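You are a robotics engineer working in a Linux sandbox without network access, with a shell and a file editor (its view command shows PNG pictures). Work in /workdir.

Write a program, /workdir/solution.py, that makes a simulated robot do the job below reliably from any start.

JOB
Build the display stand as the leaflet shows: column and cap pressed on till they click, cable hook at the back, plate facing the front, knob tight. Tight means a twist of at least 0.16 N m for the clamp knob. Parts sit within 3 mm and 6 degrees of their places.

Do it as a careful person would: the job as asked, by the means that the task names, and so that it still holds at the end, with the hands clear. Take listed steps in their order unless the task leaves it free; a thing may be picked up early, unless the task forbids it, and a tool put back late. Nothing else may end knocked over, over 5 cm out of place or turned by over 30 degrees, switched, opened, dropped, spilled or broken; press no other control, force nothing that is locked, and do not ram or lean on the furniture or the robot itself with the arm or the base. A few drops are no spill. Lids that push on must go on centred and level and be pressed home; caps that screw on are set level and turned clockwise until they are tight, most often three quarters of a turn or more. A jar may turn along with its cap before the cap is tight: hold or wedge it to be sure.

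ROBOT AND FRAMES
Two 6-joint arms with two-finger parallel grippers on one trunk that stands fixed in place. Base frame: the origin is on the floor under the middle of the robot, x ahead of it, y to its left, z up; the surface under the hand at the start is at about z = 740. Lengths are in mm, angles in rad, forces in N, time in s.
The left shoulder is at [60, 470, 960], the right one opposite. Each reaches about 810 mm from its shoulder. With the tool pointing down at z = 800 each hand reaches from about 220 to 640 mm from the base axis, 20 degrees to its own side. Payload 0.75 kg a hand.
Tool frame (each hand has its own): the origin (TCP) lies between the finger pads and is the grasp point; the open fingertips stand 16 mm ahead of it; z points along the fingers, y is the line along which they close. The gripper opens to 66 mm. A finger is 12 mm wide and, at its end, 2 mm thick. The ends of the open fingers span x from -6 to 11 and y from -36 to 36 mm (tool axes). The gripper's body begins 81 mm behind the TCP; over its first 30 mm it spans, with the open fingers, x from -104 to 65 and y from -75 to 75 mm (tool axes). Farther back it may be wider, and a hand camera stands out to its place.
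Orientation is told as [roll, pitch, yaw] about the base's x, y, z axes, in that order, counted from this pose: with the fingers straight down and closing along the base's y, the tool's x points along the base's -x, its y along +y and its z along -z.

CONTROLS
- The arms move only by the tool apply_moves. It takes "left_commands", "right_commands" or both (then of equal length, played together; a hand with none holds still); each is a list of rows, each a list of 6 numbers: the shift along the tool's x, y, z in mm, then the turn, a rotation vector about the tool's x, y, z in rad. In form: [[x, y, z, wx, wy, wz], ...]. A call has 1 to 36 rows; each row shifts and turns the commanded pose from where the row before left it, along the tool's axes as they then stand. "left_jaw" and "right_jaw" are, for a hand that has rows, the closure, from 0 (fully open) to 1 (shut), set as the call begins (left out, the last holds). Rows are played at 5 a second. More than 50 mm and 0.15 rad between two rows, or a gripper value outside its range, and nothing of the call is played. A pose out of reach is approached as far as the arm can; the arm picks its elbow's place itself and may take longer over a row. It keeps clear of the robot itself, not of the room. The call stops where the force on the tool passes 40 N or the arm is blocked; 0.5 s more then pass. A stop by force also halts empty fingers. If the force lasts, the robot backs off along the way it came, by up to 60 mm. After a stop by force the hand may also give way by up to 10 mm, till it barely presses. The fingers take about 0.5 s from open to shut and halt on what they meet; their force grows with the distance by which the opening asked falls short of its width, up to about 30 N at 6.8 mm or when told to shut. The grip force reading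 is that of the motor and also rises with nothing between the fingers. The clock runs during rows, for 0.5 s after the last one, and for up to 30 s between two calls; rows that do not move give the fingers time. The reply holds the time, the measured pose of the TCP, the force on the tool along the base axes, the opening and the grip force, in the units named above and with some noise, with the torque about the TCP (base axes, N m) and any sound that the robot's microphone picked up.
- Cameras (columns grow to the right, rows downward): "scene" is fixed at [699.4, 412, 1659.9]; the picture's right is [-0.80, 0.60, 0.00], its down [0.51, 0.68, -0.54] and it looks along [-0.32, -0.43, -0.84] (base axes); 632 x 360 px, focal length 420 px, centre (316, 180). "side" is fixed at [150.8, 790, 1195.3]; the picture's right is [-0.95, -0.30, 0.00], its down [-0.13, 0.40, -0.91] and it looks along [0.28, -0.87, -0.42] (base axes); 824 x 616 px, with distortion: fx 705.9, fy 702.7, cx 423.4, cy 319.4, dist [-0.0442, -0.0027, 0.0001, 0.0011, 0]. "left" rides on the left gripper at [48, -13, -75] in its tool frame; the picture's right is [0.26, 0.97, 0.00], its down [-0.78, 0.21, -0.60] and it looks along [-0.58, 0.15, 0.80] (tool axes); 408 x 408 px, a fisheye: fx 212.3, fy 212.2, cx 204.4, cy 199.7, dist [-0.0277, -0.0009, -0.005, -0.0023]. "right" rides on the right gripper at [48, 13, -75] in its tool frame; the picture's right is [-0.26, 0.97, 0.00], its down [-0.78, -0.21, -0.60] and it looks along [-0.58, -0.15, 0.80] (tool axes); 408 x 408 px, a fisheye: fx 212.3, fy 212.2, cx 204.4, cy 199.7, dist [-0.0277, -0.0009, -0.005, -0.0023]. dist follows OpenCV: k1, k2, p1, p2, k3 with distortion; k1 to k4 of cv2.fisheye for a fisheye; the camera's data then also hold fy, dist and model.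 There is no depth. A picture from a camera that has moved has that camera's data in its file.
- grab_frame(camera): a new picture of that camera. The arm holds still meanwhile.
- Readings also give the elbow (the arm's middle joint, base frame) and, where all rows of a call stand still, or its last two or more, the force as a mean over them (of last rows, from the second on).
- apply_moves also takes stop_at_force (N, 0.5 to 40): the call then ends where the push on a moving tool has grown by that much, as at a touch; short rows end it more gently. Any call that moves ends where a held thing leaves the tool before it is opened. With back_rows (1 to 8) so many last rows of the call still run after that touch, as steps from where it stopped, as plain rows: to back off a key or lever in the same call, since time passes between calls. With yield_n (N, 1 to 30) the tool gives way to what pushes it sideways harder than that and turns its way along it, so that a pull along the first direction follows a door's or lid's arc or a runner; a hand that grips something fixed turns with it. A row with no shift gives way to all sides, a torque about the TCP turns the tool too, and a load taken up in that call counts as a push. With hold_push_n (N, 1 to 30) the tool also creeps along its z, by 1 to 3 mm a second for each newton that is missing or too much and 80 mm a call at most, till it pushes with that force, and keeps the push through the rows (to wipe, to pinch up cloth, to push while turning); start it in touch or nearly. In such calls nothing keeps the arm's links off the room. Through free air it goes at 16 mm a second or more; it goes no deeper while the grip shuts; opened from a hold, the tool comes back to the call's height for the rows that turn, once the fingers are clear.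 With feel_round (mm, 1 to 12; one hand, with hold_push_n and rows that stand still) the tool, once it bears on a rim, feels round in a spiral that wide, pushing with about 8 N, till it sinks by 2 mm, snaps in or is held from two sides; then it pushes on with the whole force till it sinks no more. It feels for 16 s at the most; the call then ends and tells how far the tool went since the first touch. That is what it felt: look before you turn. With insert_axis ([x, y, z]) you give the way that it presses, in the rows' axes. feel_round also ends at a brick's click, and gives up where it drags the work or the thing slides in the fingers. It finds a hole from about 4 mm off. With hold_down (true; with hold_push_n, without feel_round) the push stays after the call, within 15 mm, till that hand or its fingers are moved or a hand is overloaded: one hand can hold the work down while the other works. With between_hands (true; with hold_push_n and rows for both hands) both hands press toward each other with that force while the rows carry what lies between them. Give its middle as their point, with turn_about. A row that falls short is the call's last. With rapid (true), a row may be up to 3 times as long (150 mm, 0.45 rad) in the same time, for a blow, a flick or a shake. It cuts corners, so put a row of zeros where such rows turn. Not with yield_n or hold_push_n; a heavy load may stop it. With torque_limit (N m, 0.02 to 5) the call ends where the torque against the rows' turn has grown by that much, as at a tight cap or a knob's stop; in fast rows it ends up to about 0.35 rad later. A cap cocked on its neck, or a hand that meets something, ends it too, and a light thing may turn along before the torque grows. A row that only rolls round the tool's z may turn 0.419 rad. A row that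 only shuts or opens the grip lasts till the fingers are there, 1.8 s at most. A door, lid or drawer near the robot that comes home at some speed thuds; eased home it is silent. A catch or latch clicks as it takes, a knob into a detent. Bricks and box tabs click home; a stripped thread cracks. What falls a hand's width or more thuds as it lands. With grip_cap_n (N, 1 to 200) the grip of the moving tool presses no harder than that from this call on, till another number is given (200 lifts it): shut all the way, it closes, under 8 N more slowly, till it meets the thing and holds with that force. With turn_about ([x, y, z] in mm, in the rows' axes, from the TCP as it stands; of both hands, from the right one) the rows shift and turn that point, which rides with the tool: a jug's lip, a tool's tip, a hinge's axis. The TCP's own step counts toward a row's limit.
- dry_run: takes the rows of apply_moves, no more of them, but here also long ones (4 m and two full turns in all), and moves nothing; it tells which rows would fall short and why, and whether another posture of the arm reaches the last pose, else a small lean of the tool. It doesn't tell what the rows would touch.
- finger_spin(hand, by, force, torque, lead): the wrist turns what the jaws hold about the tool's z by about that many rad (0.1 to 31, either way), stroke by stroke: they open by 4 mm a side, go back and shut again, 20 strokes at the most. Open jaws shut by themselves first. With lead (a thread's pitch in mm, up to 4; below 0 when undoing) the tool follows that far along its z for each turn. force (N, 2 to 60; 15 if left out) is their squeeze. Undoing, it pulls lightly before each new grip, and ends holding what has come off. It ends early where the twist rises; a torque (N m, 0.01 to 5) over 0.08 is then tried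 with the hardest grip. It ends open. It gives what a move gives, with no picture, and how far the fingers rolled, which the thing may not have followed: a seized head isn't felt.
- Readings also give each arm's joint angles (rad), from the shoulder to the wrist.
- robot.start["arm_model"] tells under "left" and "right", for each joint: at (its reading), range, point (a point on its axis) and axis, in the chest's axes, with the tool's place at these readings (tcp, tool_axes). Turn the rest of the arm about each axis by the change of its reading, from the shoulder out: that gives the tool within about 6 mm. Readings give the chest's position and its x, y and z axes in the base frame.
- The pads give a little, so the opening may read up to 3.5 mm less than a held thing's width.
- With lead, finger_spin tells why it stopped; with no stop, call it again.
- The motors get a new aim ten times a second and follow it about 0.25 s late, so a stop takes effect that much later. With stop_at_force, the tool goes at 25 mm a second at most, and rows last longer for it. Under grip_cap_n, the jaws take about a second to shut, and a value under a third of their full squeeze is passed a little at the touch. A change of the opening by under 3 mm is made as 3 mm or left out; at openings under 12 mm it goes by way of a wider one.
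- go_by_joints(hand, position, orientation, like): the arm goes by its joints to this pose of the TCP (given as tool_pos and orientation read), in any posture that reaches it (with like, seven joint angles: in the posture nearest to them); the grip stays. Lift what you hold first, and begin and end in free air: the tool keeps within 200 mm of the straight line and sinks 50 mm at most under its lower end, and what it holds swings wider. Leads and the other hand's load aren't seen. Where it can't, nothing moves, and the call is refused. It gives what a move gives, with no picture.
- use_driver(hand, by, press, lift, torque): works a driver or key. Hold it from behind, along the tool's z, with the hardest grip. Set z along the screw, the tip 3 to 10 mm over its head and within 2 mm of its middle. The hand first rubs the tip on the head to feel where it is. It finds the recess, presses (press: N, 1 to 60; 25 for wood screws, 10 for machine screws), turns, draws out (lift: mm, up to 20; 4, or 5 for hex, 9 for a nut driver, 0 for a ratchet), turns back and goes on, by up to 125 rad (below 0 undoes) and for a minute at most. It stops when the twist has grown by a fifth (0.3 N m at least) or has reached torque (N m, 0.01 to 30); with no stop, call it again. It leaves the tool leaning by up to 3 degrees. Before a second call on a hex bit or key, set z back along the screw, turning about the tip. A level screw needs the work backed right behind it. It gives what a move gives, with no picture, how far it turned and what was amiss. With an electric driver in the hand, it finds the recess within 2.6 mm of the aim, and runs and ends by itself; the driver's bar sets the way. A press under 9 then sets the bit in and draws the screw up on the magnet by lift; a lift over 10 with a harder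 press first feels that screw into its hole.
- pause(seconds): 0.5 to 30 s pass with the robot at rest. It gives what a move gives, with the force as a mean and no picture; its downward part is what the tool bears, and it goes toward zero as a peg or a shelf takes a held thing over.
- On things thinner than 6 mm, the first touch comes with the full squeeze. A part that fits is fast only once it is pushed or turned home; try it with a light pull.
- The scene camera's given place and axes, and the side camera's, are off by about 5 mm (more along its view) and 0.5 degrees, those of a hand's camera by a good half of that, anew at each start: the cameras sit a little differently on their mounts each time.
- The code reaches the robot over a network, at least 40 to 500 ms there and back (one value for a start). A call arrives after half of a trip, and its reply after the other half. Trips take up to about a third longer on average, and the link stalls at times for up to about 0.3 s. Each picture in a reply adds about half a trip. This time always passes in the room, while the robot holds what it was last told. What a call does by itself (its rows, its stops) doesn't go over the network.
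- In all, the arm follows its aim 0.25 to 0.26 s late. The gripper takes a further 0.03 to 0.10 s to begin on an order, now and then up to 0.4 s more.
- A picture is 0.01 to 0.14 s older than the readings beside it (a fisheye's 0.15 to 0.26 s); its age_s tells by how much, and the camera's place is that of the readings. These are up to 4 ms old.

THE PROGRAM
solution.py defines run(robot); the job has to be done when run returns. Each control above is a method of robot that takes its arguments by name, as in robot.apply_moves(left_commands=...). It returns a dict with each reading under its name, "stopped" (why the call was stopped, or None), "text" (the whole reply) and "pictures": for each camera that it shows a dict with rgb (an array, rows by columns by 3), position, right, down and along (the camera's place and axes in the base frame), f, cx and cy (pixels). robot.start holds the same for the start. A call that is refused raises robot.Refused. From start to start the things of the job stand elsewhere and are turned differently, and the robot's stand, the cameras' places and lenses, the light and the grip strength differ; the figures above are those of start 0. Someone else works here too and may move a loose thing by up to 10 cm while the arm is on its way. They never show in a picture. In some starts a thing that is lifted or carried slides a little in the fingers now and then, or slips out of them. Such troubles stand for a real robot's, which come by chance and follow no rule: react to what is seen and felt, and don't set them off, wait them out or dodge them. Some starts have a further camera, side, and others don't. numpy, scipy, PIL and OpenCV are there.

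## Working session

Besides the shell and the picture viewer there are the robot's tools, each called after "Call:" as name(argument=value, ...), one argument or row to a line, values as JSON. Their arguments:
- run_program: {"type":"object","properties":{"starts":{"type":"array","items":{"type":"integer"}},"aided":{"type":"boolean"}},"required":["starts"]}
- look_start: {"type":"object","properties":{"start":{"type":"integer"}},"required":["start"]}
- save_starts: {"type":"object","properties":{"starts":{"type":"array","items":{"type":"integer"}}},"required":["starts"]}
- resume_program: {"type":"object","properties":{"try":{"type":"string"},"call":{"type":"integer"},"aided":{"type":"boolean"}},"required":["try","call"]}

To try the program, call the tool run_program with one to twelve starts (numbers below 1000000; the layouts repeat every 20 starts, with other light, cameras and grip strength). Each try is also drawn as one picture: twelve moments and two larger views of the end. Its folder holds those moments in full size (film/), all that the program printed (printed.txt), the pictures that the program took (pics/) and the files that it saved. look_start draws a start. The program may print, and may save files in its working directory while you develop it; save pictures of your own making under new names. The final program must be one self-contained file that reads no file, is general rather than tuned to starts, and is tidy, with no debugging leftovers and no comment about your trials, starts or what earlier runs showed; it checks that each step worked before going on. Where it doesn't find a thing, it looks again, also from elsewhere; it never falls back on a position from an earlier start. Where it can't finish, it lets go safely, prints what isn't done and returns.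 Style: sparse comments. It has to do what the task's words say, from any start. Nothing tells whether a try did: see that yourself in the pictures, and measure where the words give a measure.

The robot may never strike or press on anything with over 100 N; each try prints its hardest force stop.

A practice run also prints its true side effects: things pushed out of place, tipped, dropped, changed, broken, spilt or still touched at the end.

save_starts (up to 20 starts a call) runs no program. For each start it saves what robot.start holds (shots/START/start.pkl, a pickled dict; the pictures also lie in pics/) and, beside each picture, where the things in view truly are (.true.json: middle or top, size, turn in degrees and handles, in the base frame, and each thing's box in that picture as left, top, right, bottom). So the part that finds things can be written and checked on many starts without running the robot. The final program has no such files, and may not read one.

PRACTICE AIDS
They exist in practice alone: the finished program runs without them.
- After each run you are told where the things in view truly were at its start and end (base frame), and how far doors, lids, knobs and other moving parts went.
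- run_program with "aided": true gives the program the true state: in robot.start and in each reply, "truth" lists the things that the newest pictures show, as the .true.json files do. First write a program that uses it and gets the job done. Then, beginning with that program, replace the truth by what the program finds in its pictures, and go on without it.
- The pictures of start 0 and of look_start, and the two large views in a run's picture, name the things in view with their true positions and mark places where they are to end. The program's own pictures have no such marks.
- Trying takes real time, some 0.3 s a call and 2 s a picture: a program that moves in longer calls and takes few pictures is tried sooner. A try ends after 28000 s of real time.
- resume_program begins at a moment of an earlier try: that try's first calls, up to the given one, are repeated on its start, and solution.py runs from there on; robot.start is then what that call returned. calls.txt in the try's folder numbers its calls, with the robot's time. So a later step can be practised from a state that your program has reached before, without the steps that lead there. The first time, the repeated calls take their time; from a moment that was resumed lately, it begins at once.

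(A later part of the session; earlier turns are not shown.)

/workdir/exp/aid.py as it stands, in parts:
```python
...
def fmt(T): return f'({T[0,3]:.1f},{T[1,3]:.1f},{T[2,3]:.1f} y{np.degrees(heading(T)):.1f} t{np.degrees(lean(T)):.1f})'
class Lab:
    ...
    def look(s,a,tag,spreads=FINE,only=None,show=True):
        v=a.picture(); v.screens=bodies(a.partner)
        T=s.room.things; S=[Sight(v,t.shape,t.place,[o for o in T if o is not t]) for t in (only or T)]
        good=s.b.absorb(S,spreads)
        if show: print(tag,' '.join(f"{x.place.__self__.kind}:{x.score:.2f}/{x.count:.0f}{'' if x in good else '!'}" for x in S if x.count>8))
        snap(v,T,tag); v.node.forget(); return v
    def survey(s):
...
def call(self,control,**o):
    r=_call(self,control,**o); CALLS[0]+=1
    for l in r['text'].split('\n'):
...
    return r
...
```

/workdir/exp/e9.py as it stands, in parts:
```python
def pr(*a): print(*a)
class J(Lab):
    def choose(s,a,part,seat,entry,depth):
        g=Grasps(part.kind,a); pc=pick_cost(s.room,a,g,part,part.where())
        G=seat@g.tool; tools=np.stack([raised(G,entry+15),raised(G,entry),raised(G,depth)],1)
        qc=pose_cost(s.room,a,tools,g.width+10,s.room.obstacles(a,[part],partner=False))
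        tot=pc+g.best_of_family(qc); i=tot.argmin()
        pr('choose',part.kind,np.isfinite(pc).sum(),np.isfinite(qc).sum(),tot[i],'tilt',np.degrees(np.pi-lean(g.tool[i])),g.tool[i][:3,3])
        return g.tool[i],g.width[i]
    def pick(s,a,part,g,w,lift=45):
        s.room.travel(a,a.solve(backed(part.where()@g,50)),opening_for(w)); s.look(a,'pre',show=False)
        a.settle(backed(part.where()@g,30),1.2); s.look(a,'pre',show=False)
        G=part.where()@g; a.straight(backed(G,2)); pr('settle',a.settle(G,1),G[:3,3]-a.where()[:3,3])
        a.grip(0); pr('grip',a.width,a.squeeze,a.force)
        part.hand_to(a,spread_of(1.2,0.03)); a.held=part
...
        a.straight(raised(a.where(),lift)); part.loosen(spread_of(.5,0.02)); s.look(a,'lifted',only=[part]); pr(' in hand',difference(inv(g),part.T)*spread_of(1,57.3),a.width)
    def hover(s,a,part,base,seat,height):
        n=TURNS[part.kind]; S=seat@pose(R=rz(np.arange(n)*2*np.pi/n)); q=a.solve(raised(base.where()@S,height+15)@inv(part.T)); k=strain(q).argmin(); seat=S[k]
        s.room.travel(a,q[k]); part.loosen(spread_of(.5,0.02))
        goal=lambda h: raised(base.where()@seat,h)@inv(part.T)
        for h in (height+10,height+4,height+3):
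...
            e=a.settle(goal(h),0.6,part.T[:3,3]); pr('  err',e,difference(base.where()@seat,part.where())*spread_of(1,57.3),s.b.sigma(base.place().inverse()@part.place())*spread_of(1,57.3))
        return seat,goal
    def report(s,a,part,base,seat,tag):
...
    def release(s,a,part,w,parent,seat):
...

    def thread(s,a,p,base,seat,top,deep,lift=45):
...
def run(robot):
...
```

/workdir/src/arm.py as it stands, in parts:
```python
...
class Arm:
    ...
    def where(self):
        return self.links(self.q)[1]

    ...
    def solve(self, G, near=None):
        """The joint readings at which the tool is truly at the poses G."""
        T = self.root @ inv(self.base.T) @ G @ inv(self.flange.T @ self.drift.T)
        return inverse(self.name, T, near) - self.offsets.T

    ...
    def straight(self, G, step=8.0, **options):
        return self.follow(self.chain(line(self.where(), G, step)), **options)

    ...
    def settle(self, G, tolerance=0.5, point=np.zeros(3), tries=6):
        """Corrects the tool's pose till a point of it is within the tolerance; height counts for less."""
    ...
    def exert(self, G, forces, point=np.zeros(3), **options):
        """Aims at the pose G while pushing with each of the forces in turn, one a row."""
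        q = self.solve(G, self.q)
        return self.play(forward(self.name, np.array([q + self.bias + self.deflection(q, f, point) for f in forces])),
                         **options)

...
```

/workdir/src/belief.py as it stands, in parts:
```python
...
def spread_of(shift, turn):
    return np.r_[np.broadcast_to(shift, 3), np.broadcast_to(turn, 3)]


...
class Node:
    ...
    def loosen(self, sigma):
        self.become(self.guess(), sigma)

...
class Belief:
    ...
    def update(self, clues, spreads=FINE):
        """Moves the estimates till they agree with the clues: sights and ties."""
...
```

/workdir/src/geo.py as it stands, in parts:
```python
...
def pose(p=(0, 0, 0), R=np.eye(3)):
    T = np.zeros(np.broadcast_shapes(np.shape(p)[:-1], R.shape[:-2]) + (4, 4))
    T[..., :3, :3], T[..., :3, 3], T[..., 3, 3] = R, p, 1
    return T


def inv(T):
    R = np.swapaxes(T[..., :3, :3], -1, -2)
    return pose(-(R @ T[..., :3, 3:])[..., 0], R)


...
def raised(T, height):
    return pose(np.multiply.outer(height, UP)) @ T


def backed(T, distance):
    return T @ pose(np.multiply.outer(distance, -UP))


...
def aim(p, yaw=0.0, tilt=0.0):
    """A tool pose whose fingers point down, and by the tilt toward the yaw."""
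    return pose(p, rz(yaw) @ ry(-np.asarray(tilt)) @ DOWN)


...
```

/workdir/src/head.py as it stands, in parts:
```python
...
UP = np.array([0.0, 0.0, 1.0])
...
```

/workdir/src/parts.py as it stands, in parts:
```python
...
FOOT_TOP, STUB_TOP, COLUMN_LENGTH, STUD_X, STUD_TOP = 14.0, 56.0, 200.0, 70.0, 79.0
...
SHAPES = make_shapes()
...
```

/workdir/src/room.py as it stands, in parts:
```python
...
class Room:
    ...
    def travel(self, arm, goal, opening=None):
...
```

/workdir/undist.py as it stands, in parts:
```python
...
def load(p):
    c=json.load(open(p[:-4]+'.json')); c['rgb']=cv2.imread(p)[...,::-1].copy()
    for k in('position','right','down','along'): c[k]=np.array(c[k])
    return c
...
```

```bash
cd /workdir && cat exp/util.py exp/aid.py exp/e9.py build.py dev.py show.py truth.py
```

```text
import pickle,time
np.set_printoptions(suppress=True,linewidth=170,precision=2)
NAMES={'display stand foot':('foot',(55,0,28)),'column boot':('boot',(0,0,10)),'cable clip':('clip',(-14,0,7)),'height spacer':('spacer',(0,0,17.5)),'stand arm':('arm',(29.5,0,39.5)),'swivel washer':('washer',(0,0,2.5)),'mounting plate':('plate',(18,0,13)),'stand column':('column',(0,0,100)),'clamp knob':('knob',(0,0,8.5)),'column cap':('cap',(0,0,9)),'cream parts board':('board',(0,0,26))}
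def true_things(tl):
    out=[]
    for t in tl:
        if t['name'] not in NAMES: continue
        n,c=NAMES[t['name']]; R=rz(np.radians(t['yaw']-90))
        if n=='plate': R=R@ry(np.radians(3))
        T=pose(np.array(t['centre'])-R@c,R)
        if n not in('plate','washer') and not t['tilt']: T[2,3]=748 if n=='board' else t['foot_top_z'][0]
        out.append((n,T,t['tilt']))
    return out
LOG=[]
def overlay(view,items,scale=2,gamma=0.7):
    im=cv2.resize((255*(view.rgb/255.)**gamma).astype(np.uint8),None,fx=scale,fy=scale,interpolation=cv2.INTER_CUBIC)
    for shape,X,others in items:
        p,t,m,w,c=view.edges(shape,X,others)
        if not len(p): continue
        uv,n,J=view.linearise(X,p,t,m); o,st=view.search(uv,n,1)
        for q,a,b in zip(uv,o,st):
            cv2.circle(im,tuple(((q+0.5)*scale*16-8).astype(int)),12,(0,255,0) if abs(a)<0.8 and b>0.3 else (255,0,255),-1,cv2.LINE_AA,4)
    return im
def snap(view,things,tag):
    im=overlay(view,[(t.shape,inv(view.node.T)@t.where(),[(o.shape,o.where()) for o in things if o is not t]) for t in things])
    LOG.append(tag); cv2.imwrite(f'v{len(LOG):03d}_{tag}.jpg',im[...,::-1])
def fmt(T): return f'({T[0,3]:.1f},{T[1,3]:.1f},{T[2,3]:.1f} y{np.degrees(heading(T)):.1f} t{np.degrees(lean(T)):.1f})'
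class Lab:
    def __init__(s,robot):
        s.robot=robot; s.b=Belief(); s.room=Room()
        s.L,s.R=[Arm(robot,s.b,h) for h in SIDE]; s.L.partner,s.R.partner=s.R,s.L
        s.t={}
        tl=list(robot.start['truth'])
        for n,T,tilt in true_things(tl):
            t=Thing(s.b,n,T,spread_of([.7,.7,.2],[.001,.001,.01]) if not tilt and n not in('plate','washer') else spread_of(2,.05))
            s.t[n if n not in s.t else n+'2']=t; s.room.things.append(t)
        bx=s.t['board'].T[0,3]; w=Shape(); w.solid([[bx+165+x,y,z] for y in(-600,600) for x,z in((0,740),(135,1010),(300,740),(300,1010))]); s.room.fixtures.append((w.done(),pose()))
        s.room.fixtures.append((block(-5,5,-5,5,0,60),s.t['board'].T@pose([*PLATE_PEG,0])))
        s.room.fixtures.append((block(-5,5,-5,5,0,8),s.t['board'].T@pose([*WASHER_PEG,0])))
        print(list(s.t))
        for a in (s.L,s.R):
            v=View(robot.start['pictures'][a.name],a.mount,pose(),a.width); e=finger_edges(a.width)
            si=Sight(v,e,lambda:Guess(pose())); s.b.update([si],WIDE); print('mount',a.name,si.score,difference(a.given_mount,a.mount.T))
    def look(s,a,tag,spreads=FINE,only=None,show=True):
        v=a.picture(); v.screens=bodies(a.partner)
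        T=s.room.things; S=[Sight(v,t.shape,t.place,[o for o in T if o is not t]) for t in (only or T)]
        good=s.b.absorb(S,spreads)
        if show: print(tag,' '.join(f"{x.place.__self__.kind}:{x.score:.2f}/{x.count:.0f}{'' if x in good else '!'}" for x in S if x.count>8))
        snap(v,T,tag); v.node.forget(); return v
    def survey(s):
        for a in (s.L,s.R):
            g=SIDE[a.name]
            for i,G in enumerate((aim([330,-150*g,1030],0,-0.2),aim([330,-300*g,1000],0,-0.3),aim([380,-120*g,1000],0.8*g,-0.2),aim([400,-130*g,930],0.5*g,0.3),aim([330,-280*g,950],-0.5*g,0.0))):
                s.room.travel(a,a.solve(G))
                if i==0:
                    v=a.picture(); si=[Sight(v,t.shape,t.place,[o for o in s.room.things if o is not t]) for t in (s.t['board'],s.t['foot'])]
                    sv=s.b.save(); s.b.update(si,(16,14,12,10,8,6,4,3,2,1.5,1,1)); print('first',[x.score for x in si]); v.node.forget()
                s.look(a,'survey',WIDE if i<2 else FINE)
            print(a.name,'offsets',np.degrees(a.offsets.T),s.b.sigma(a.place()))
_call=Arm.call
CALLS=[0]
def call(self,control,**o):
    r=_call(self,control,**o); CALLS[0]+=1
    for l in r['text'].split('\n'):
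        if not l.startswith(('t:','left_','right_','chest','stops so far')) and 'joints allow' not in l and l.strip(): print('   >>',control,l[:300])
    return r
Arm.call=call
def pr(*a): print(*a)
class J(Lab):
    def choose(s,a,part,seat,entry,depth):
        g=Grasps(part.kind,a); pc=pick_cost(s.room,a,g,part,part.where())
        G=seat@g.tool; tools=np.stack([raised(G,entry+15),raised(G,entry),raised(G,depth)],1)
        qc=pose_cost(s.room,a,tools,g.width+10,s.room.obstacles(a,[part],partner=False))
        tot=pc+g.best_of_family(qc); i=tot.argmin()
        pr('choose',part.kind,np.isfinite(pc).sum(),np.isfinite(qc).sum(),tot[i],'tilt',np.degrees(np.pi-lean(g.tool[i])),g.tool[i][:3,3])
        return g.tool[i],g.width[i]
    def pick(s,a,part,g,w,lift=45):
        s.room.travel(a,a.solve(backed(part.where()@g,50)),opening_for(w)); s.look(a,'pre',show=False)
        a.settle(backed(part.where()@g,30),1.2); s.look(a,'pre',show=False)
        G=part.where()@g; a.straight(backed(G,2)); pr('settle',a.settle(G,1),G[:3,3]-a.where()[:3,3])
        a.grip(0); pr('grip',a.width,a.squeeze,a.force)
        part.hand_to(a,spread_of(1.2,0.03)); a.held=part
        s.b.update([Tie(lambda:part.guess()@g,pose(),[30,.4,30,.02,1,.02 if TURNS[part.kind]<24 else 1])],(1,1)); s.look(a,'held',only=[part]); pr(' in hand',difference(inv(g),part.T)*spread_of(1,57.3))
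        a.straight(raised(a.where(),lift)); part.loosen(spread_of(.5,0.02)); s.look(a,'lifted',only=[part]); pr(' in hand',difference(inv(g),part.T)*spread_of(1,57.3),a.width)
    def hover(s,a,part,base,seat,height):
        n=TURNS[part.kind]; S=seat@pose(R=rz(np.arange(n)*2*np.pi/n)); q=a.solve(raised(base.where()@S,height+15)@inv(part.T)); k=strain(q).argmin(); seat=S[k]
        s.room.travel(a,q[k]); part.loosen(spread_of(.5,0.02))
        goal=lambda h: raised(base.where()@seat,h)@inv(part.T)
        for h in (height+10,height+4,height+3):
            s.look(a,'hover',only=None)
            e=a.settle(goal(h),0.6,part.T[:3,3]); pr('  err',e,difference(base.where()@seat,part.where())*spread_of(1,57.3),s.b.sigma(base.place().inverse()@part.place())*spread_of(1,57.3))
        return seat,goal
    def report(s,a,part,base,seat,tag):
        pr(tag,difference(base.where()@seat,part.where())*spread_of(1,57.3),a.force,a.width)
    def release(s,a,part,w,parent,seat):
        a.relax(); a.grip(w+14); a.held=None; part.parent=parent; part.become(seat,spread_of(.4,0.01))

    def thread(s,a,p,base,seat,top,deep,lift=45):
        g,w=s.choose(a,p,base.where()@seat,top,max(top-deep,0)); s.pick(a,p,g,w,lift)
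        seat,goal=s.hover(a,p,base,seat,top)
        for k in range(6):
            a.straight(goal(max(top-8,0)),3,learn=False); s.report(a,p,base,seat,'peck')
            if (inv(base.where()@seat)@p.where())[2,3]<top-4: break
            a.straight(goal(top+3),learn=False); p.loosen(spread_of(.3,0.01)); s.look(a,'again',show=False); a.settle(goal(top+3),0.5,p.T[:3,3]); s.report(a,p,base,seat,'aimed')
        else:
            raise Trouble('failed')
        a.straight(goal(max(top-deep,0)),learn=False); s.report(a,p,base,seat,'down')
        return w,seat,goal
    def presstop(s,a,T,tag):
        G=min((T@aim([0,0,0],k*np.pi/2,0.4)@pose([-7,0,-16]) for k in range(4)),key=lambda G:strain(a.solve(G)))
        s.room.travel(a,a.solve(raised(G,25)),0); a.settle(raised(G,5),0.8); a.straight(G,learn=False); tip=np.array([7,0,16.])
        for f in (5,10,15,20,25,30,34,38):
            a.exert(G,[-UP*f]*3,tip); pr(tag,f,a.where()[:3,3]-G[:3,3],a.force)
            if 'click' in a.reply['text'] or a.reply['stopped']: break
        a.relax(); a.straight(raised(G,30),learn=False)
def run(robot):
    s=J(robot); s.survey(); L,R,t=s.L,s.R,s.t
    foot,col=t['foot'],t['column']; a=L
    s.room.travel(R,R.solve(aim([330,-300,1050],0,0)))
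    w,seat,goal=s.thread(a,col,foot,pose([0,0,FOOT_TOP]),42,42)
    for f in (5,10,15,20):
        G=a.where(); a.exert(G,[-UP*f]*3,col.T[:3,3]); s.report(a,col,foot,seat,f'press{f}')
    s.release(a,col,w,foot,seat); a.straight(backed(a.where(),60)); col.loosen([0,0,3,0,0,0]); s.look(a,'done'); pr(fmt(col.T))
    s.presstop(a,foot.where()@pose([-16.3,0,214]),'top'); a.grip(66); col.loosen([0,0,3,0,0,0]); s.look(a,'done'); pr(fmt(col.T))
    h0=FOOT_TOP
    for n,hh in (('boot',19.8),('clip',14),('spacer',35),('spacer2',35),('arm',34)):
        p=t[n]; seat=pose([0,0,h0]); top=FOOT_TOP+200-h0; h0+=hh
        if n=='arm': s.room.travel(L,L.solve(aim([330,300,1050],0,0))); a=R
        w,seat,goal=s.thread(a,p,foot,seat,top,80 if n!='arm' else 95)
        s.release(a,p,w,foot,seat); a.straight(backed(a.where(),60)); s.look(a,'done')
    print('CALL',CALLS)
    arm=t['arm']
    for n,h0,hh in (('washer',34.2,5),('plate',39.2,26)):
        p=t[n]
        w,seat,goal=s.thread(a,p,arm,pose([70,0,h0]),79-h0,79-h0-4); s.release(a,p,w,arm,seat); a.straight(raised(a.where(),60)); s.look(a,'done')
    s.room.travel(R,R.solve(aim([330,-300,1050],0,0))); a=L; p=t['cap']
    w,seat,goal=s.thread(a,p,foot,pose([0,0,208]),6,6); s.release(a,p,w,foot,seat); a.straight(raised(a.where(),60)); p.loosen([0,0,3,0,0,0]); s.look(a,'done'); pr(fmt(p.T))
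    s.presstop(a,foot.where()@pose([0,0,226]),'cap'); a.grip(66); p.loosen([0,0,3,0,0,0]); s.look(a,'done'); pr(fmt(p.T))
    s.room.travel(L,L.solve(aim([330,300,1050],0,0))); a=R; p=t['knob']
    seat=pose([70,0,65.4]); g,w=s.choose(a,p,arm.where()@seat,14,0); s.pick(a,p,g,w); seat,goal=s.hover(a,p,arm,seat,13.6)
    a.straight(goal(5),3,learn=False); s.report(a,p,arm,seat,'peck'); s.look(a,'knob')
    r=a.call('finger_spin',hand='right',by=12.,force=20.,torque=0.25,lead=1.25); a.command=a.reading; s.report(a,p,arm,seat,'spun'); s.look(a,'spun')
import os,sys
ORDER='head geo shape parts view belief arm room find plan job'.split()
def source(mods=None):
    return ''.join(open(f'/workdir/src/{m}.py').read() for m in (mods or ORDER) if os.path.exists(f'/workdir/src/{m}.py'))
if __name__=='__main__' and sys.argv[0].endswith('build.py'):
    s=source()+''.join('\n\n'+open(f'/workdir/exp/{e}.py').read() for e in sys.argv[1:])
    compile(s,'solution.py','exec'); open('/workdir/solution.py','w').write(s.rstrip()+'\n')
import sys,pickle,glob,time,os
exec(open('build.py').read())
exec(compile(source(os.environ.get('MODS','').split() or None),'program','exec'))
from undist import sheet
from truth import truth
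exec(open('exp/util.py').read())
import sys,glob,cv2,numpy as np
from undist import sheet
d=sorted(glob.glob(f'runs/{sys.argv[1]}*'))[0]; F=sorted(glob.glob(d+'/v*.jpg'))
if len(sys.argv)==2: print(' '.join(f.split('/')[-1][1:-4] for f in F)); sys.exit()
ims=[]
for a in sys.argv[2:]:
    f=[x for x in F if x.split('/')[-1].startswith('v%03d'%int(a))][0]; im=cv2.imread(f)[...,::-1].copy()
    cv2.putText(im,f.split('/')[-1][1:-4],(5,20),0,0.6,(255,255,0),2); ims.append(im)
n=1 if len(ims)==1 else 2 if len(ims)<=4 else 3
if len(ims)>2: ims=[cv2.resize(i,None,fx=.8 if n==2 else .6,fy=.8 if n==2 else .6,interpolation=cv2.INTER_AREA) for i in ims]
sheet(ims,n,'pics/a.png')
import json,glob,pickle
def truth(s):
    out=[]
    for f in sorted(glob.glob(f'shots/{s}/pics/*.true.json')):
        for t in json.load(open(f))['things']:
            if not any(o['name']==t['name'] and o.get('centre')==t.get('centre') for o in out): out.append(t)
    return out
if __name__=='__main__':
    T={s:truth(s) for s in range(20)}
    names=sorted({t['name'] for s in T for t in T[s]})
    for n in names:
        print('==',n)
        L=[]
        for s in T:
            for t in T[s]:
                if t['name']==n:
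                    if 'size' not in t: L.append(f'{s}:{t}'); continue
                    L.append(f"{s}:({t['centre'][0]:.0f},{t['centre'][1]:.0f},{t['centre'][2]:.0f} y{t['yaw']:.0f}"+(f" t{t['tilt']}" if t['tilt'] else '')+')')
        print(' '.join(L))
    for s in range(20):
        d=pickle.load(open(f'shots/{s}/start.pkl','rb'))
        print(s,[ (k,p['rgb'].shape[:2],round(p['f'])) for k,p in d['pictures'].items() if k!='right'])
```

View /workdir/start0/pics/000_scene.png

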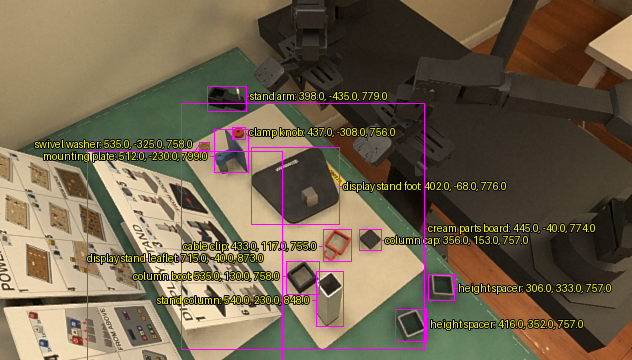

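```bash
cd /workdir && ls runs runs/012* | head -150 && tail -n 120 runs/012*/printed.txt && tail -n 5 runs/012*/calls.txt
```

```text
runs:
002_start2
003_start0
004_start0
004_start10
004_start16
004_start4
004_start7
005_start7
006_start7
007_start0
008_start2
009_start0
010_start15
011_start0
012_start0

runs/012_start0:
calls.txt
film
film.png
pics
printed.txt
solution.py
v001_survey.jpg
v002_survey.jpg
v003_survey.jpg
v004_survey.jpg
v005_survey.jpg
v006_survey.jpg
v007_survey.jpg
v008_survey.jpg
v009_survey.jpg
v010_survey.jpg
v011_pre.jpg
v012_pre.jpg
v013_held.jpg
v014_lifted.jpg
v015_hover.jpg
v016_hover.jpg
v017_hover.jpg
v018_done.jpg
v019_done.jpg
v020_pre.jpg
v021_pre.jpg
v022_held.jpg
v023_lifted.jpg
v024_hover.jpg
v025_hover.jpg
v026_hover.jpg
v027_again.jpg
v028_done.jpg
v029_pre.jpg
v030_pre.jpg
v031_held.jpg
v032_lifted.jpg
v033_hover.jpg
v034_hover.jpg
v035_hover.jpg
v036_again.jpg
v037_again.jpg
v038_again.jpg
v039_again.jpg
v040_again.jpg
v041_done.jpg
v042_pre.jpg
v043_pre.jpg
v044_held.jpg
v045_lifted.jpg
v046_hover.jpg
v047_hover.jpg
v048_hover.jpg
v049_done.jpg
v050_pre.jpg
v051_pre.jpg
v052_held.jpg
v053_lifted.jpg
v054_hover.jpg
v055_hover.jpg
v056_hover.jpg
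v057_done.jpg
v058_pre.jpg
v059_pre.jpg
v060_held.jpg
v061_lifted.jpg
v062_hover.jpg
v063_hover.jpg
v064_hover.jpg
v065_done.jpg
v066_pre.jpg
v067_pre.jpg
v068_held.jpg
v069_lifted.jpg
v070_hover.jpg
v071_hover.jpg
v072_hover.jpg
v073_again.jpg
v074_again.jpg
v075_done.jpg
v076_pre.jpg
v077_pre.jpg
v078_held.jpg
v079_lifted.jpg
v080_hover.jpg
v081_hover.jpg
v082_hover.jpg
v083_again.jpg
v084_again.jpg
v085_again.jpg
v086_again.jpg
v087_again.jpg
v088_again.jpg
   >> apply_moves right joints allow a turn about the tool's z of: [3.491, -2.443]
   >> apply_moves stops so far: 1, the hardest at 44 N
   >> apply_moves right joints allow a turn about the tool's z of: [3.491, -2.443]
   >> apply_moves stops so far: 1, the hardest at 44 N
   >> apply_moves right joints allow a turn about the tool's z of: [3.665, -2.443]
   >> apply_moves stops so far: 1, the hardest at 44 N
  err 1.1584811012833163 [ 0.4   0.13 42.86  0.23 -0.35 -0.3 ] [0.45 0.39 0.61 0.38 0.31 0.23]
hover foot:0.92/119 boot:0.59/12 clip:0.59/11 spacer:0.49/16 arm:0.53/73 washer:0.68/35 plate:0.69/253 column:0.76/88 board:0.93/199
   >> apply_moves right joints allow a turn about the tool's z of: [3.491, -2.443]
   >> apply_moves stops so far: 1, the hardest at 44 N
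   >> apply_moves right joints allow a turn about the tool's z of: [3.491, -2.443]
   >> apply_moves stops so far: 1, the hardest at 44 N
   >> apply_moves right joints allow a turn about the tool's z of: [3.491, -2.443]
   >> apply_moves stops so far: 1, the hardest at 44 N
   >> apply_moves right joints allow a turn about the tool's z of: [3.491, -2.443]
   >> apply_moves stops so far: 1, the hardest at 44 N
   >> apply_moves right joints allow a turn about the tool's z of: [3.491, -2.443]
   >> apply_moves stops so far: 1, the hardest at 44 N
   >> apply_moves right joints allow a turn about the tool's z of: [3.665, -2.443]
   >> apply_moves stops so far: 1, the hardest at 44 N
  err 0.9703179734691526 [-0.71  0.76 43.28  0.25  0.31 -0.06] [0.43 0.38 0.57 0.33 0.28 0.21]
   >> apply_moves right joints allow a turn about the tool's z of: [3.665, -2.443]
   >> apply_moves stops so far: 1, the hardest at 44 N
peck [-0.65  0.68 38.55  0.48  0.47 -0.06] [1.6 1.2 6. ] 25.4
   >> apply_moves right joints allow a turn about the tool's z of: [3.665, -2.443]
   >> apply_moves stops so far: 1, the hardest at 44 N
   >> apply_moves right joints allow a turn about the tool's z of: [3.665, -2.443]
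   >> apply_moves stops so far: 1, the hardest at 44 N
   >> apply_moves right joints allow a turn about the tool's z of: [3.491, -2.443]
   >> apply_moves stops so far: 1, the hardest at 44 N
   >> apply_moves right joints allow a turn about the tool's z of: [3.491, -2.443]
   >> apply_moves stops so far: 1, the hardest at 44 N
   >> apply_moves right joints allow a turn about the tool's z of: [3.491, -2.443]
   >> apply_moves stops so far: 1, the hardest at 44 N
   >> apply_moves right joints allow a turn about the tool's z of: [3.665, -2.443]
   >> apply_moves stops so far: 1, the hardest at 44 N
   >> apply_moves right joints allow a turn about the tool's z of: [3.491, -2.443]
   >> apply_moves stops so far: 1, the hardest at 44 N
aimed [ 1.61  0.99 38.81 -0.26 -0.7  -0.3 ] [ 1.5  2.4 -1. ] 25.4
   >> apply_moves right joints allow a turn about the tool's z of: [3.665, -2.443]
   >> apply_moves stops so far: 1, the hardest at 44 N
peck [ 0.5   0.74 37.95  0.28  0.37 -0.24] [-2.  -2.4 -2.2] 25.4
   >> apply_moves right joints allow a turn about the tool's z of: [3.665, -2.443]
   >> apply_moves stops so far: 1, the hardest at 44 N
   >> apply_moves right joints allow a turn about the tool's z of: [3.665, -2.443]
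   >> apply_moves stops so far: 1, the hardest at 44 N
   >> apply_moves right joints allow a turn about the tool's z of: [3.665, -2.443]
   >> apply_moves stops so far: 1, the hardest at 44 N
   >> apply_moves right joints allow a turn about the tool's z of: [3.491, -2.443]
   >> apply_moves stops so far: 1, the hardest at 44 N
   >> apply_moves right joints allow a turn about the tool's z of: [3.491, -2.443]
   >> apply_moves stops so far: 1, the hardest at 44 N
   >> apply_moves right joints allow a turn about the tool's z of: [3.665, -2.443]
   >> apply_moves stops so far: 1, the hardest at 44 N
   >> apply_moves right joints allow a turn about the tool's z of: [3.491, -2.443]
   >> apply_moves stops so far: 1, the hardest at 44 N
aimed [ 1.65 -1.41 40.74 -0.28 -0.81 -0.15] [-3.1 -2.8 -4. ] 25.4
   >> apply_moves right joints allow a turn about the tool's z of: [3.665, -2.443]
   >> apply_moves stops so far: 1, the hardest at 44 N
peck [-0.56 -0.56 38.76  0.26  0.27 -0.03] [-0.9 -0.7  4.7] 25.4
   >> apply_moves right joints allow a turn about the tool's z of: [3.665, -2.443]
   >> apply_moves stops so far: 1, the hardest at 44 N
   >> apply_moves right joints allow a turn about the tool's z of: [3.665, -2.443]
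   >> apply_moves stops so far: 1, the hardest at 44 N
   >> apply_moves right joints allow a turn about the tool's z of: [3.491, -2.443]
   >> apply_moves stops so far: 1, the hardest at 44 N
   >> apply_moves right joints allow a turn about the tool's z of: [3.491, -2.443]
   >> apply_moves stops so far: 1, the hardest at 44 N
   >> apply_moves right joints allow a turn about the tool's z of: [3.491, -2.443]
   >> apply_moves stops so far: 1, the hardest at 44 N
   >> apply_moves right joints allow a turn about the tool's z of: [3.491, -2.443]
   >> apply_moves stops so far: 1, the hardest at 44 N
   >> apply_moves right joints allow a turn about the tool's z of: [3.491, -2.443]
   >> apply_moves stops so far: 1, the hardest at 44 N
aimed [-0.    0.12 41.37 -0.06 -0.31 -0.15] [-0.6 -0.9 -2.9] 25.4
   >> apply_moves right joints allow a turn about the tool's z of: [3.491, -2.443]
   >> apply_moves stops so far: 1, the hardest at 44 N
peck [-1.54 -0.03 38.51  0.34  0.66  0.2 ] [0.8 1.2 5.6] 25.4
   >> apply_moves right joints allow a turn about the tool's z of: [3.491, -2.443]
   >> apply_moves stops so far: 1, the hardest at 44 N
   >> apply_moves right joints allow a turn about the tool's z of: [3.491, -2.443]
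   >> apply_moves stops so far: 1, the hardest at 44 N
aimed [-0.91 -0.23 42.68 -0.11  0.08  0.1 ] [-0.8 -0.6 -1.9] 25.4
   >> apply_moves right joints allow a turn about the tool's z of: [3.665, -2.443]
   >> apply_moves stops so far: 1, the hardest at 44 N
peck [-0.53  0.96 38.34  0.41  0.35  0.1 ] [0.4 0.2 7.3] 25.4
   >> apply_moves right joints allow a turn about the tool's z of: [3.665, -2.443]
   >> apply_moves stops so far: 1, the hardest at 44 N
   >> apply_moves right joints allow a turn about the tool's z of: [3.491, -2.443]
   >> apply_moves stops so far: 1, the hardest at 44 N
   >> apply_moves right joints allow a turn about the tool's z of: [3.491, -2.443]
   >> apply_moves stops so far: 1, the hardest at 44 N
   >> apply_moves right joints allow a turn about the tool's z of: [3.491, -2.443]
   >> apply_moves stops so far: 1, the hardest at 44 N
   >> apply_moves right joints allow a turn about the tool's z of: [3.491, -2.443]
   >> apply_moves stops so far: 1, the hardest at 44 N
   >> apply_moves right joints allow a turn about the tool's z of: [3.491, -2.443]
   >> apply_moves stops so far: 1, the hardest at 44 N
   >> apply_moves right joints allow a turn about the tool's z of: [3.491, -2.443]
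   >> apply_moves stops so far: 1, the hardest at 44 N
aimed [-1.59  1.43 45.64  0.54  0.45  0.05] [ 0.3  0.9 -0.3] 25.4
   >> apply_moves right joints allow a turn about the tool's z of: [3.491, -2.443]
   >> apply_moves stops so far: 1, the hardest at 44 N
peck [-1.86  2.25 38.54  0.43  0.52 -0.05] [1.8 1.5 6.1] 25.4
   >> apply_moves right joints allow a turn about the tool's z of: [3.491, -2.443]
   >> apply_moves stops so far: 1, the hardest at 44 N
   >> apply_moves right joints allow a turn about the tool's z of: [3.491, -2.443]
   >> apply_moves stops so far: 1, the hardest at 44 N
aimed [-0.49 -0.44 43.18 -0.36 -0.22 -0.17] [-3.5 -4.2 -2.8] 25.4
Traceback (most recent call last):
  File "solution.py", line 1219, in run
    w,seat,goal=s.thread(a,p,arm,pose([70,0,h0]),79-h0,79-h0-4); s.release(a,p,w,arm,seat); a.straight(raised(a.where(),60)); s.look(a,'done')
                ~~~~~~~~^^^^^^^^^^^^^^^^^^^^^^^^^^^^^^^^^^^^^^^
  File "solution.py", line 1190, in thread
    raise Trouble('failed')
<run_path>.Trouble: failed
473 717.4 s apply_moves
474 719.5 s apply_moves
475 720.8 s apply_moves
476 720.9 s grab_frame
477 723.1 s apply_moves
```

```bash
cd /workdir && cat > exp/ck.py <<'EOF'
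import pickle,io,os
class Counter:
    def __init__(s,robot,n=0): s.__dict__.update(r=robot,n=n,start=robot.start,Refused=robot.Refused,truth=robot.start.get('truth'))
    def __getattr__(s,k):
        f=getattr(s.r,k)
        def g(**o):
            r=f(**o); s.n+=1
            if 'truth' in r and r.get('pictures'): s.truth=r['truth']
            return r
        return g
def ck_save(job,name):
    robot=job.robot; ids={id(v):k for k,v in SHAPES.items()}
    class P(pickle.Pickler):
        def persistent_id(self,o):
            if isinstance(o,type) and globals().get(o.__name__) is o: return ('class',o.__name__)
            if o is robot: return ('robot',0)
            if id(o) in ids: return ('shape',ids[id(o)])
    with open(f'ck_{robot.n:04d}_{name}.pkl','wb') as f: P(f).dump(job)
def ck_load(robot,path):
    robot=Counter(robot,int(os.path.basename(path).split('_')[1]))
    class U(pickle.Unpickler):
        def persistent_load(self,p): return globals()[p[1]] if p[0]=='class' else robot if p[0]=='robot' else SHAPES[p[1]]
    return U(open(path,'rb')).load()
EOF
python3 - <<'EOF'
s=open('/workdir/exp/e9.py').read()
i=s.index('def run(robot)')
open('/workdir/exp/j.py','w').write(s[:i])
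open('/workdir/exp/e10.py','w').write('''def run(robot):
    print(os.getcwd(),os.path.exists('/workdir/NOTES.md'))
    s=J(Counter(robot)); s.survey(); L,R,t=s.L,s.R,s.t
    foot,col=t['foot'],t['column']; a=L
    s.room.travel(R,R.solve(aim([330,-300,1050],0,0))); ck_save(s,'surveyed')
    w,seat,goal=s.thread(a,col,foot,pose([0,0,FOOT_TOP]),42,42)
    for f in (5,10,15,20):
        G=a.where(); a.exert(G,[-UP*f]*3,col.T[:3,3]); s.report(a,col,foot,seat,f'press{f}')
    s.release(a,col,w,foot,seat); a.straight(backed(a.where(),60)); s.look(a,'done'); ck_save(s,'column')
    h0=FOOT_TOP
    for n,hh in (('boot',19.8),('clip',14),('spacer',35),('spacer2',35),('arm',34)):
        p=t[n]; seat=pose([0,0,h0]); top=FOOT_TOP+200-h0; h0+=hh
        if n=='arm': s.room.travel(L,L.solve(aim([330,300,1050],0,0))); a=R
        w,seat,goal=s.thread(a,p,foot,seat,top,80 if n!='arm' else 95)
        s.release(a,p,w,foot,seat); a.straight(backed(a.where(),60)); s.look(a,'done'); ck_save(s,n)
    arm=t['arm']
    for n,h0,hh in (('washer',34.2,5),):
        p=t[n]
        w,seat,goal=s.thread(a,p,arm,pose([70,0,h0]),79-h0,79-h0-4); s.release(a,p,w,arm,seat); a.straight(raised(a.where(),60)); s.look(a,'done'); ck_save(s,n)
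    p=t['plate']; seat=pose([70,0,39.2]); g,w=s.choose(a,p,arm.where()@seat,39.8,4); s.pick(a,p,g,w); s.hover(a,p,arm,seat,39.8); ck_save(s,'hover')
''')
EOF
sed -i 's/for k in range(6):/for k in range(12):/' exp/j.py
python3 build.py util aid ck j e10
```

```text
(no output)
```

Call:
run_program(
  starts=[0],
  aided=true,
)

```text
start 0: the program ran to its end; ended at 589 s after 374 calls; force stops 0; side effects: ms head is still touched; picture: runs/013_start0/film.png
truly, at the start (base frame, mm): display stand foot middle [402.0, -68.0, 776.0], turned -7.0 degrees; column boot middle [535.0, 130.0, 758.0], turned -90.0 degrees; cable clip middle [433.0, 117.0, 755.0], turned -69.0 degrees; height spacer middle [416.0, 352.0, 757.0], turned 164.0 degrees; height spacer middle [306.0, 333.0, 757.0], turned -41.0 degrees; stand arm middle [398.0, -435.0, 779.0], turned -146.0 degrees; swivel washer middle [535.0, -325.0, 758.0], turned -90.0 degrees; mounting plate middle [512.0, -230.0, 799.0], turned -90.0 degrees; stand column middle [540.0, 230.0, 848.0], turned -90.0 degrees; clamp knob middle [437.0, -308.0, 756.0], turned 61.0 degrees; column cap middle [356.0, 153.0, 757.0], turned 5.0 degrees; cream parts board middle [445.0, -40.0, 774.0], turned -90.0 degrees; display stand leaflet middle [715.0, -40.0, 873.0], turned -90.0 degrees
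truly, at the end (base frame, mm): display stand foot middle [402.0, -68.0, 776.0], turned -7.0 degrees; column boot middle [409.0, -13.0, 772.0], turned 174.0 degrees; cable clip middle [411.0, 1.0, 789.0], turned -6.0 degrees; height spacer middle [409.0, -13.0, 813.0], turned -6.0 degrees; height spacer middle [409.0, -13.0, 848.0], turned 173.0 degrees; stand arm middle [406.0, -43.0, 905.0], turned -6.0 degrees; swivel washer middle [402.0, -83.0, 902.0], turned -59.0 degrees; mounting plate middle [400.0, -100.0, 959.0], turned -7.0 degrees; stand column middle [409.0, -13.0, 862.0], turned 174.0 degrees; clamp knob middle [437.0, -308.0, 756.0], turned 61.0 degrees; column cap middle [356.0, 153.0, 757.0], turned 5.0 degrees; cream parts board middle [445.0, -40.0, 774.0], turned -90.0 degrees; display stand leaflet middle [715.0, -40.0, 873.0], turned -90.0 degrees; orange cloth middle [654.0, 427.0, 766.0], its own corners [[540.0, 469.0, 741.0], [680.0, 443.0, 741.0], [796.0, 349.0, 741.0], [598.0, 468.0, 800.0]], 19% lying open
-0.05] [1.6 0.4 1.4] 25.4
done foot:0.93/211 boot:0.74/25 clip:0.63/18 spacer:0.45/18 spacer:0.31/14! arm:0.62/372 plate:0.72/48 column:0.74/261 board:0.92/210
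choose washer 125 111 0.24864367614344218 tilt 0.0 [-2.9  -0.78 13.  ]
settle 0.7370356224286818 [ 0.05 -0.69  0.52]
grip 24.0 30.2 [ 1.41  0.63 -0.34]
held washer:0.64/88
 in hand [-0.15  0.33  0.08  0.61 -0.86  0.94]
lifted washer:0.69/84
 in hand [-0.36  0.14  0.5   0.45 -0.52  0.89] 23.3
hover foot:0.91/102 boot:0.70/30 clip:0.64/31 spacer:0.39/36 spacer:0.51/21 arm:0.58/207 washer:0.72/85 plate:0.76/153 column:0.71/15 knob:0.77/42 cap:0.74/12 board:0.94/319
  err 1.7758446003475852 [-0.17  1.45 55.7   0.18  0.17 -0.24] [0.74 0.54 0.95 1.25 1.22 3.56]
hover foot:0.93/204 boot:0.70/30 clip:0.64/46 spacer:0.39/35 spacer:0.50/20 arm:0.60/209 washer:0.72/86 plate:0.75/153 knob:0.76/42 cap:0.73/11 board:0.94/310
  err 0.8658566635635201 [-0.6  -0.51 50.21  0.15  0.49 -0.06] [0.63 0.44 0.84 1.04 1.04 3.56]
hover foot:0.93/204 boot:0.73/30 clip:0.66/47 spacer:0.37/36 spacer:0.52/20 arm:0.63/204 washer:0.69/86 plate:0.73/153 column:0.67/26 knob:0.77/42 cap:0.73/11 board:0.93/299
  err 1.4807567696672317 [ 0.42  0.96 48.36  0.32 -0.12 -0.02] [0.57 0.39 0.77 0.92 0.92 3.56]
peck [ 0.01  0.48 36.24  0.25 -0.08 -0.06] [ 0.6  0.5 -0.7] 23.3
down [-1.05  0.53  3.35  0.23 -0.07 -0.03] [0.8 0.5 1.1] 23.3
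done foot:0.92/117 boot:0.75/28 clip:0.63/31 spacer:0.37/30 spacer:0.47/15 arm:0.56/277 washer:0.68/91 plate:0.75/154 column:0.70/51 knob:0.79/42 board:0.94/355
choose plate 10 17 0.018148756950287698 tilt 0.0 [-3.  0. 27.]
settle 1.2807473523118567 [1.16 0.48 0.46]
grip 25.4 30.0 [ 0.83  0.32 -0.4 ]
held plate:0.68/246
 in hand [-0.85 -0.11  0.21 -0.15 -0.28  0.15]
lifted plate:0.73/246
 in hand [-0.83 -0.15  0.32 -0.08 -0.3   0.14] 25.4
hover foot:0.92/119 boot:0.68/14 clip:0.49/13 spacer:0.49/19 arm:0.42/71 washer:0.65/17 plate:0.68/248 column:0.76/84 board:0.93/213
  err 2.7390426336987543 [ 1.68  1.5  49.42  0.03 -0.14 -0.29] [0.54 0.48 0.7  0.51 0.39 0.31]
hover foot:0.92/117 boot:0.62/13 clip:0.50/11 spacer:0.41/16 arm:0.54/83 washer:0.61/42 plate:0.68/249 column:0.75/78 board:0.92/211
  err 1.4907963939096684 [-0.14  1.26 43.2   0.32 -0.15 -0.1 ] [0.47 0.42 0.64 0.4  0.32 0.25]
hover foot:0.92/119 boot:0.61/13 clip:0.52/11 spacer:0.48/14 arm:0.56/80 washer:0.64/43 plate:0.68/249 column:0.74/82 board:0.92/207
  err 0.44990534361905576 [-0.83 -0.24 42.55  0.42 -0.21 -0.01] [0.4  0.35 0.58 0.34 0.29 0.22]
```

```bash
cd /workdir && head -3 runs/013*/printed.txt; ls runs/013*/ck*; grep -n "peck\|>>" runs/013*/printed.txt | cut -c1-150
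```

```text
/workdir/runs/013_start0 True
['foot', 'boot', 'clip', 'spacer', 'spacer2', 'arm', 'washer', 'plate', 'column', 'knob', 'cap', 'board']
mount left 0.9387193466415065 [-1.25 -2.28  1.31 -0.    0.01 -0.  ]
runs/013_start0/ck_0023_surveyed.pkl
runs/013_start0/ck_0072_column.pkl
runs/013_start0/ck_0117_boot.pkl
runs/013_start0/ck_0157_clip.pkl
runs/013_start0/ck_0205_spacer.pkl
runs/013_start0/ck_0242_spacer2.pkl
runs/013_start0/ck_0291_arm.pkl
runs/013_start0/ck_0335_washer.pkl
runs/013_start0/ck_0374_hover.pkl
32:peck [ 1.35  0.45 31.78  0.2  -0.23  0.21] [-2.5  2.6 -5.3] 35.5
37:   >> apply_moves heard: snap
53:peck [  0.46   0.12 192.33  -0.16  -0.14   0.18] [-0.8  1.2 -1.3] 53.5
55:   >> apply_moves heard: thud
70:peck [ -0.23   0.49 173.74   0.33  -0.06   0.02] [ 0.5 -0.4 -0.4] 45.8
72:   >> apply_moves heard: thud
87:peck [  0.49   0.19 159.89   0.03  -0.3    0.  ] [ 2.7 -2.9  0.9] 43.9
103:peck [  0.17   0.32 124.83  -0.05   0.15   0.07] [-1.9  1.2 -1.8] 43.9
119:peck [ 0.59 -0.43 84.32  0.05 -0.26 -0.22] [-0.2 -0.1 -4.5] 25.4
135:peck [ 0.01  0.48 36.24  0.25 -0.08 -0.06] [ 0.6  0.5 -0.7] 23.3
```

```bash
cd /workdir && python3 show.py 013 | tr ' ' '\n' | tail -8 | tr '\n' ' '; N=$(ls runs/013*/v*.jpg | wc -l); python3 show.py 013 $N
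```

```text
066_done 067_pre 068_pre 069_held 070_lifted 071_hover 072_hover 073_hover 
```

View /workdir/pics/a.png

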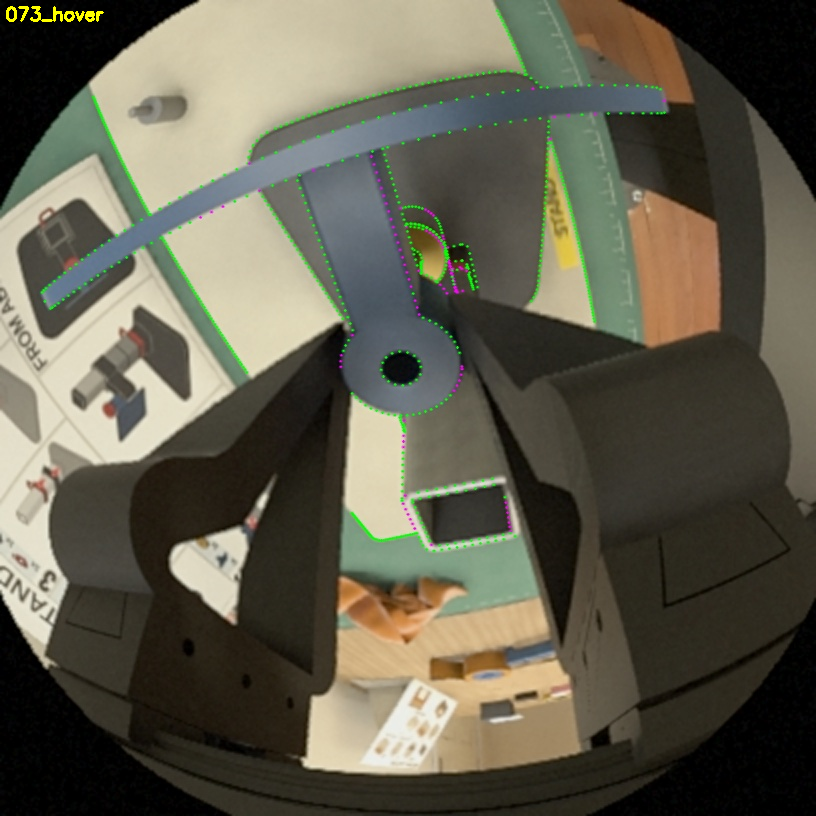

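```bash
cd /workdir && cat > exp/e11.py <<'EOF'
def run(robot):
    s=ck_load(robot,'/workdir/runs/013_start0/ck_0374_hover.pkl'); a=s.R; t=s.t; p=t['plate']; arm=t['arm']; seat=pose([70,0,39.2]); top=39.8
    goal=lambda h,o=(0,0): raised(arm.where()@seat@pose([*o,0]),h)@inv(p.T)
    for k,(o,push,r) in enumerate([((0,0),5,3),((1.5,0),5,3),((0,-2),5,3),((-2,1.5),8,4),((2.5,2),8,4),((1,1),3,2)]):
        a.straight(goal(top+4),learn=False); p.loosen(spread_of(.3,0.01)); s.look(a,'again',show=False); a.settle(goal(top+2,o),0.6,p.T[:3,3],10); s.report(a,p,arm,seat,f'aimed {o}')
        t0=a.reply['t']
        r=a.call('apply_moves',right_commands=[[0]*6]*2,hold_push_n=push,feel_round=r,insert_axis=list(a.where()[:3,:3].T@-UP))
        a.command=a.reading; s.report(a,p,arm,seat,f"felt {r['t']-t0:.1f}s")
        s.look(a,'felt',show=False); pr('  hand',p.T[:3,3],fmt(t['foot'].T))
EOF
python3 build.py util aid ck j e11
```

```text
(no output)
```

Call:
resume_program(
  try="013_start0",
  call=374,
)

```text
start 0: the program ran to its end; ended at 734 s after 62 calls; force stops 0; side effects: ms head is still touched; picture: runs/014_start0/film.png
truly, at the start (base frame, mm): display stand foot middle [402.0, -68.0, 776.0], turned -7.0 degrees; column boot middle [535.0, 130.0, 758.0], turned -90.0 degrees; cable clip middle [433.0, 117.0, 755.0], turned -69.0 degrees; height spacer middle [416.0, 352.0, 757.0], turned 164.0 degrees; height spacer middle [306.0, 333.0, 757.0], turned -41.0 degrees; stand arm middle [398.0, -435.0, 779.0], turned -146.0 degrees; swivel washer middle [535.0, -325.0, 758.0], turned -90.0 degrees; mounting plate middle [512.0, -230.0, 799.0], turned -90.0 degrees; stand column middle [540.0, 230.0, 848.0], turned -90.0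 degrees; clamp knob middle [437.0, -308.0, 756.0], turned 61.0 degrees; column cap middle [356.0, 153.0, 757.0], turned 5.0 degrees; cream parts board middle [445.0, -40.0, 774.0], turned -90.0 degrees; display stand leaflet middle [715.0, -40.0, 873.0], turned -90.0 degrees
truly, at the end (base frame, mm): display stand foot middle [402.0, -68.0, 776.0], turned -7.0 degrees; column boot middle [409.0, -12.0, 772.0], turned 174.0 degrees; cable clip middle [411.0, 1.0, 789.0], turned -6.0 degrees; height spacer middle [409.0, -13.0, 813.0], turned -6.0 degrees; height spacer middle [409.0, -12.0, 848.0], turned 174.0 degrees; stand arm middle [406.0, -43.0, 905.0], turned -6.0 degrees; mounting plate middle [400.0, -102.0, 916.0], turned -6.0 degrees; stand column middle [409.0, -13.0, 862.0], turned 174.0 degrees; clamp knob middle [437.0, -308.0, 756.0], turned 61.0 degrees; column cap middle [356.0, 153.0, 757.0], turned 5.0 degrees; cream parts board middle [445.0, -40.0, 774.0], turned -90.0 degrees; display stand leaflet middle [715.0, -40.0, 873.0], turned -90.0 degrees; orange cloth middle [654.0, 427.0, 766.0], its own corners [[540.0, 469.0, 741.0], [680.0, 443.0, 741.0], [796.0, 349.0, 741.0], [598.0, 468.0, 800.0]], 19% lying open
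aimed (0, 0) [-0.35  0.04 41.21  0.2   0.04  0.18] [-1.1 -0.8 -2.5] 25.4
   >> apply_moves the right tool went since the first touch: [0.4, -1.0, -38.3]
   >> apply_moves stopped in row 2 (right hand): it sank and bears again, or is held from two sides; the commanded pose is now the measured one
felt 9.4s [-0.44  1.75  0.77 -0.61 -0.34  0.06] [ 0.12 -0.08  3.42] 25.4
  hand [ 2.12  0.17 26.52] (408.9,-13.5,748.1 y-97.3 t0.1)
aimed (1.5, 0) [ 1.4   0.2  42.27  0.36 -0.47  0.05] [ 1.6  2.7 -0.3] 25.4
   >> apply_moves the right tool went since the first touch: [0.9, 0.6, -19.5]
   >> apply_moves stopped in row 2 (right hand): it sank and bears again, or is held from two sides; the commanded pose is now the measured one
felt 7.1s [-0.76  2.01  1.3   0.59 -0.07  0.21] [-0.02 -0.36  2.1 ] 25.4
  hand [ 2.09  0.14 26.57] (408.9,-13.5,748.1 y-97.3 t0.1)
aimed (0, -2) [-0.48 -2.12 41.71  0.67  0.4   0.01] [-1.3 -0.7 -1.9] 25.4
   >> apply_moves the right tool went since the first touch: [0.9, -1.8, -39.1]
   >> apply_moves stopped in row 2 (right hand): it sank and bears again, or is held from two sides; the commanded pose is now the measured one
felt 14.0s [-0.35  0.37 -0.    0.93  0.68 -0.75] [-0.36 -1.35  3.89] 25.4
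  hand [ 2.11  0.15 26.68] (408.9,-13.5,748.1 y-97.3 t0.1)
aimed (-2, 1.5) [-2.61  1.82 41.61  0.05 -0.45  0.26] [ 2.   1.8 -1.5] 25.4
   >> apply_moves the right tool went since the first touch: [-2.7, -3.8, -39.7]
   >> apply_moves stopped in row 2 (right hand): it sank and bears again, or is held from two sides; the commanded pose is now the measured one
felt 11.1s [-0.04  0.74 -1.17  0.63  0.7   0.43] [0.42 0.36 5.8 ] 25.4
  hand [ 2.14  0.16 26.69] (408.9,-13.5,748.1 y-97.3 t0.1)
aimed (2.5, 2) [ 3.5   3.65 41.68  0.17 -0.26  0.08] [-0.3  0.8 -1.4] 25.4
   >> apply_moves the right tool went since the first touch: [3.5, -1.4, -1.6]
felt 17.7s [ 1.91  8.8  36.23  0.93  1.1   0.15] [-0.13 -0.43  7.73] 25.4
  hand [ 2.09  0.07 26.3 ] (408.9,-13.5,748.1 y-97.3 t0.1)
aimed (1, 1) [ 0.77  1.5  39.49  0.38 -0.5  -0.07] [ 0.3  0.7 -0.6] 25.4
   >> apply_moves the right tool went since the first touch: [-2.2, -0.8, -39.0]
   >> apply_moves stopped in row 2 (right hand): it sank and bears again, or is held from two sides; the commanded pose is now the measured one
felt 11.1s [ 0.96  0.52 -1.72  0.79  0.53  0.21] [1.21 2.07 2.24] 25.4
  hand [ 1.92 -0.07 26.08] (408.9,-13.5,748.1 y-97.3 t0.1)
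```

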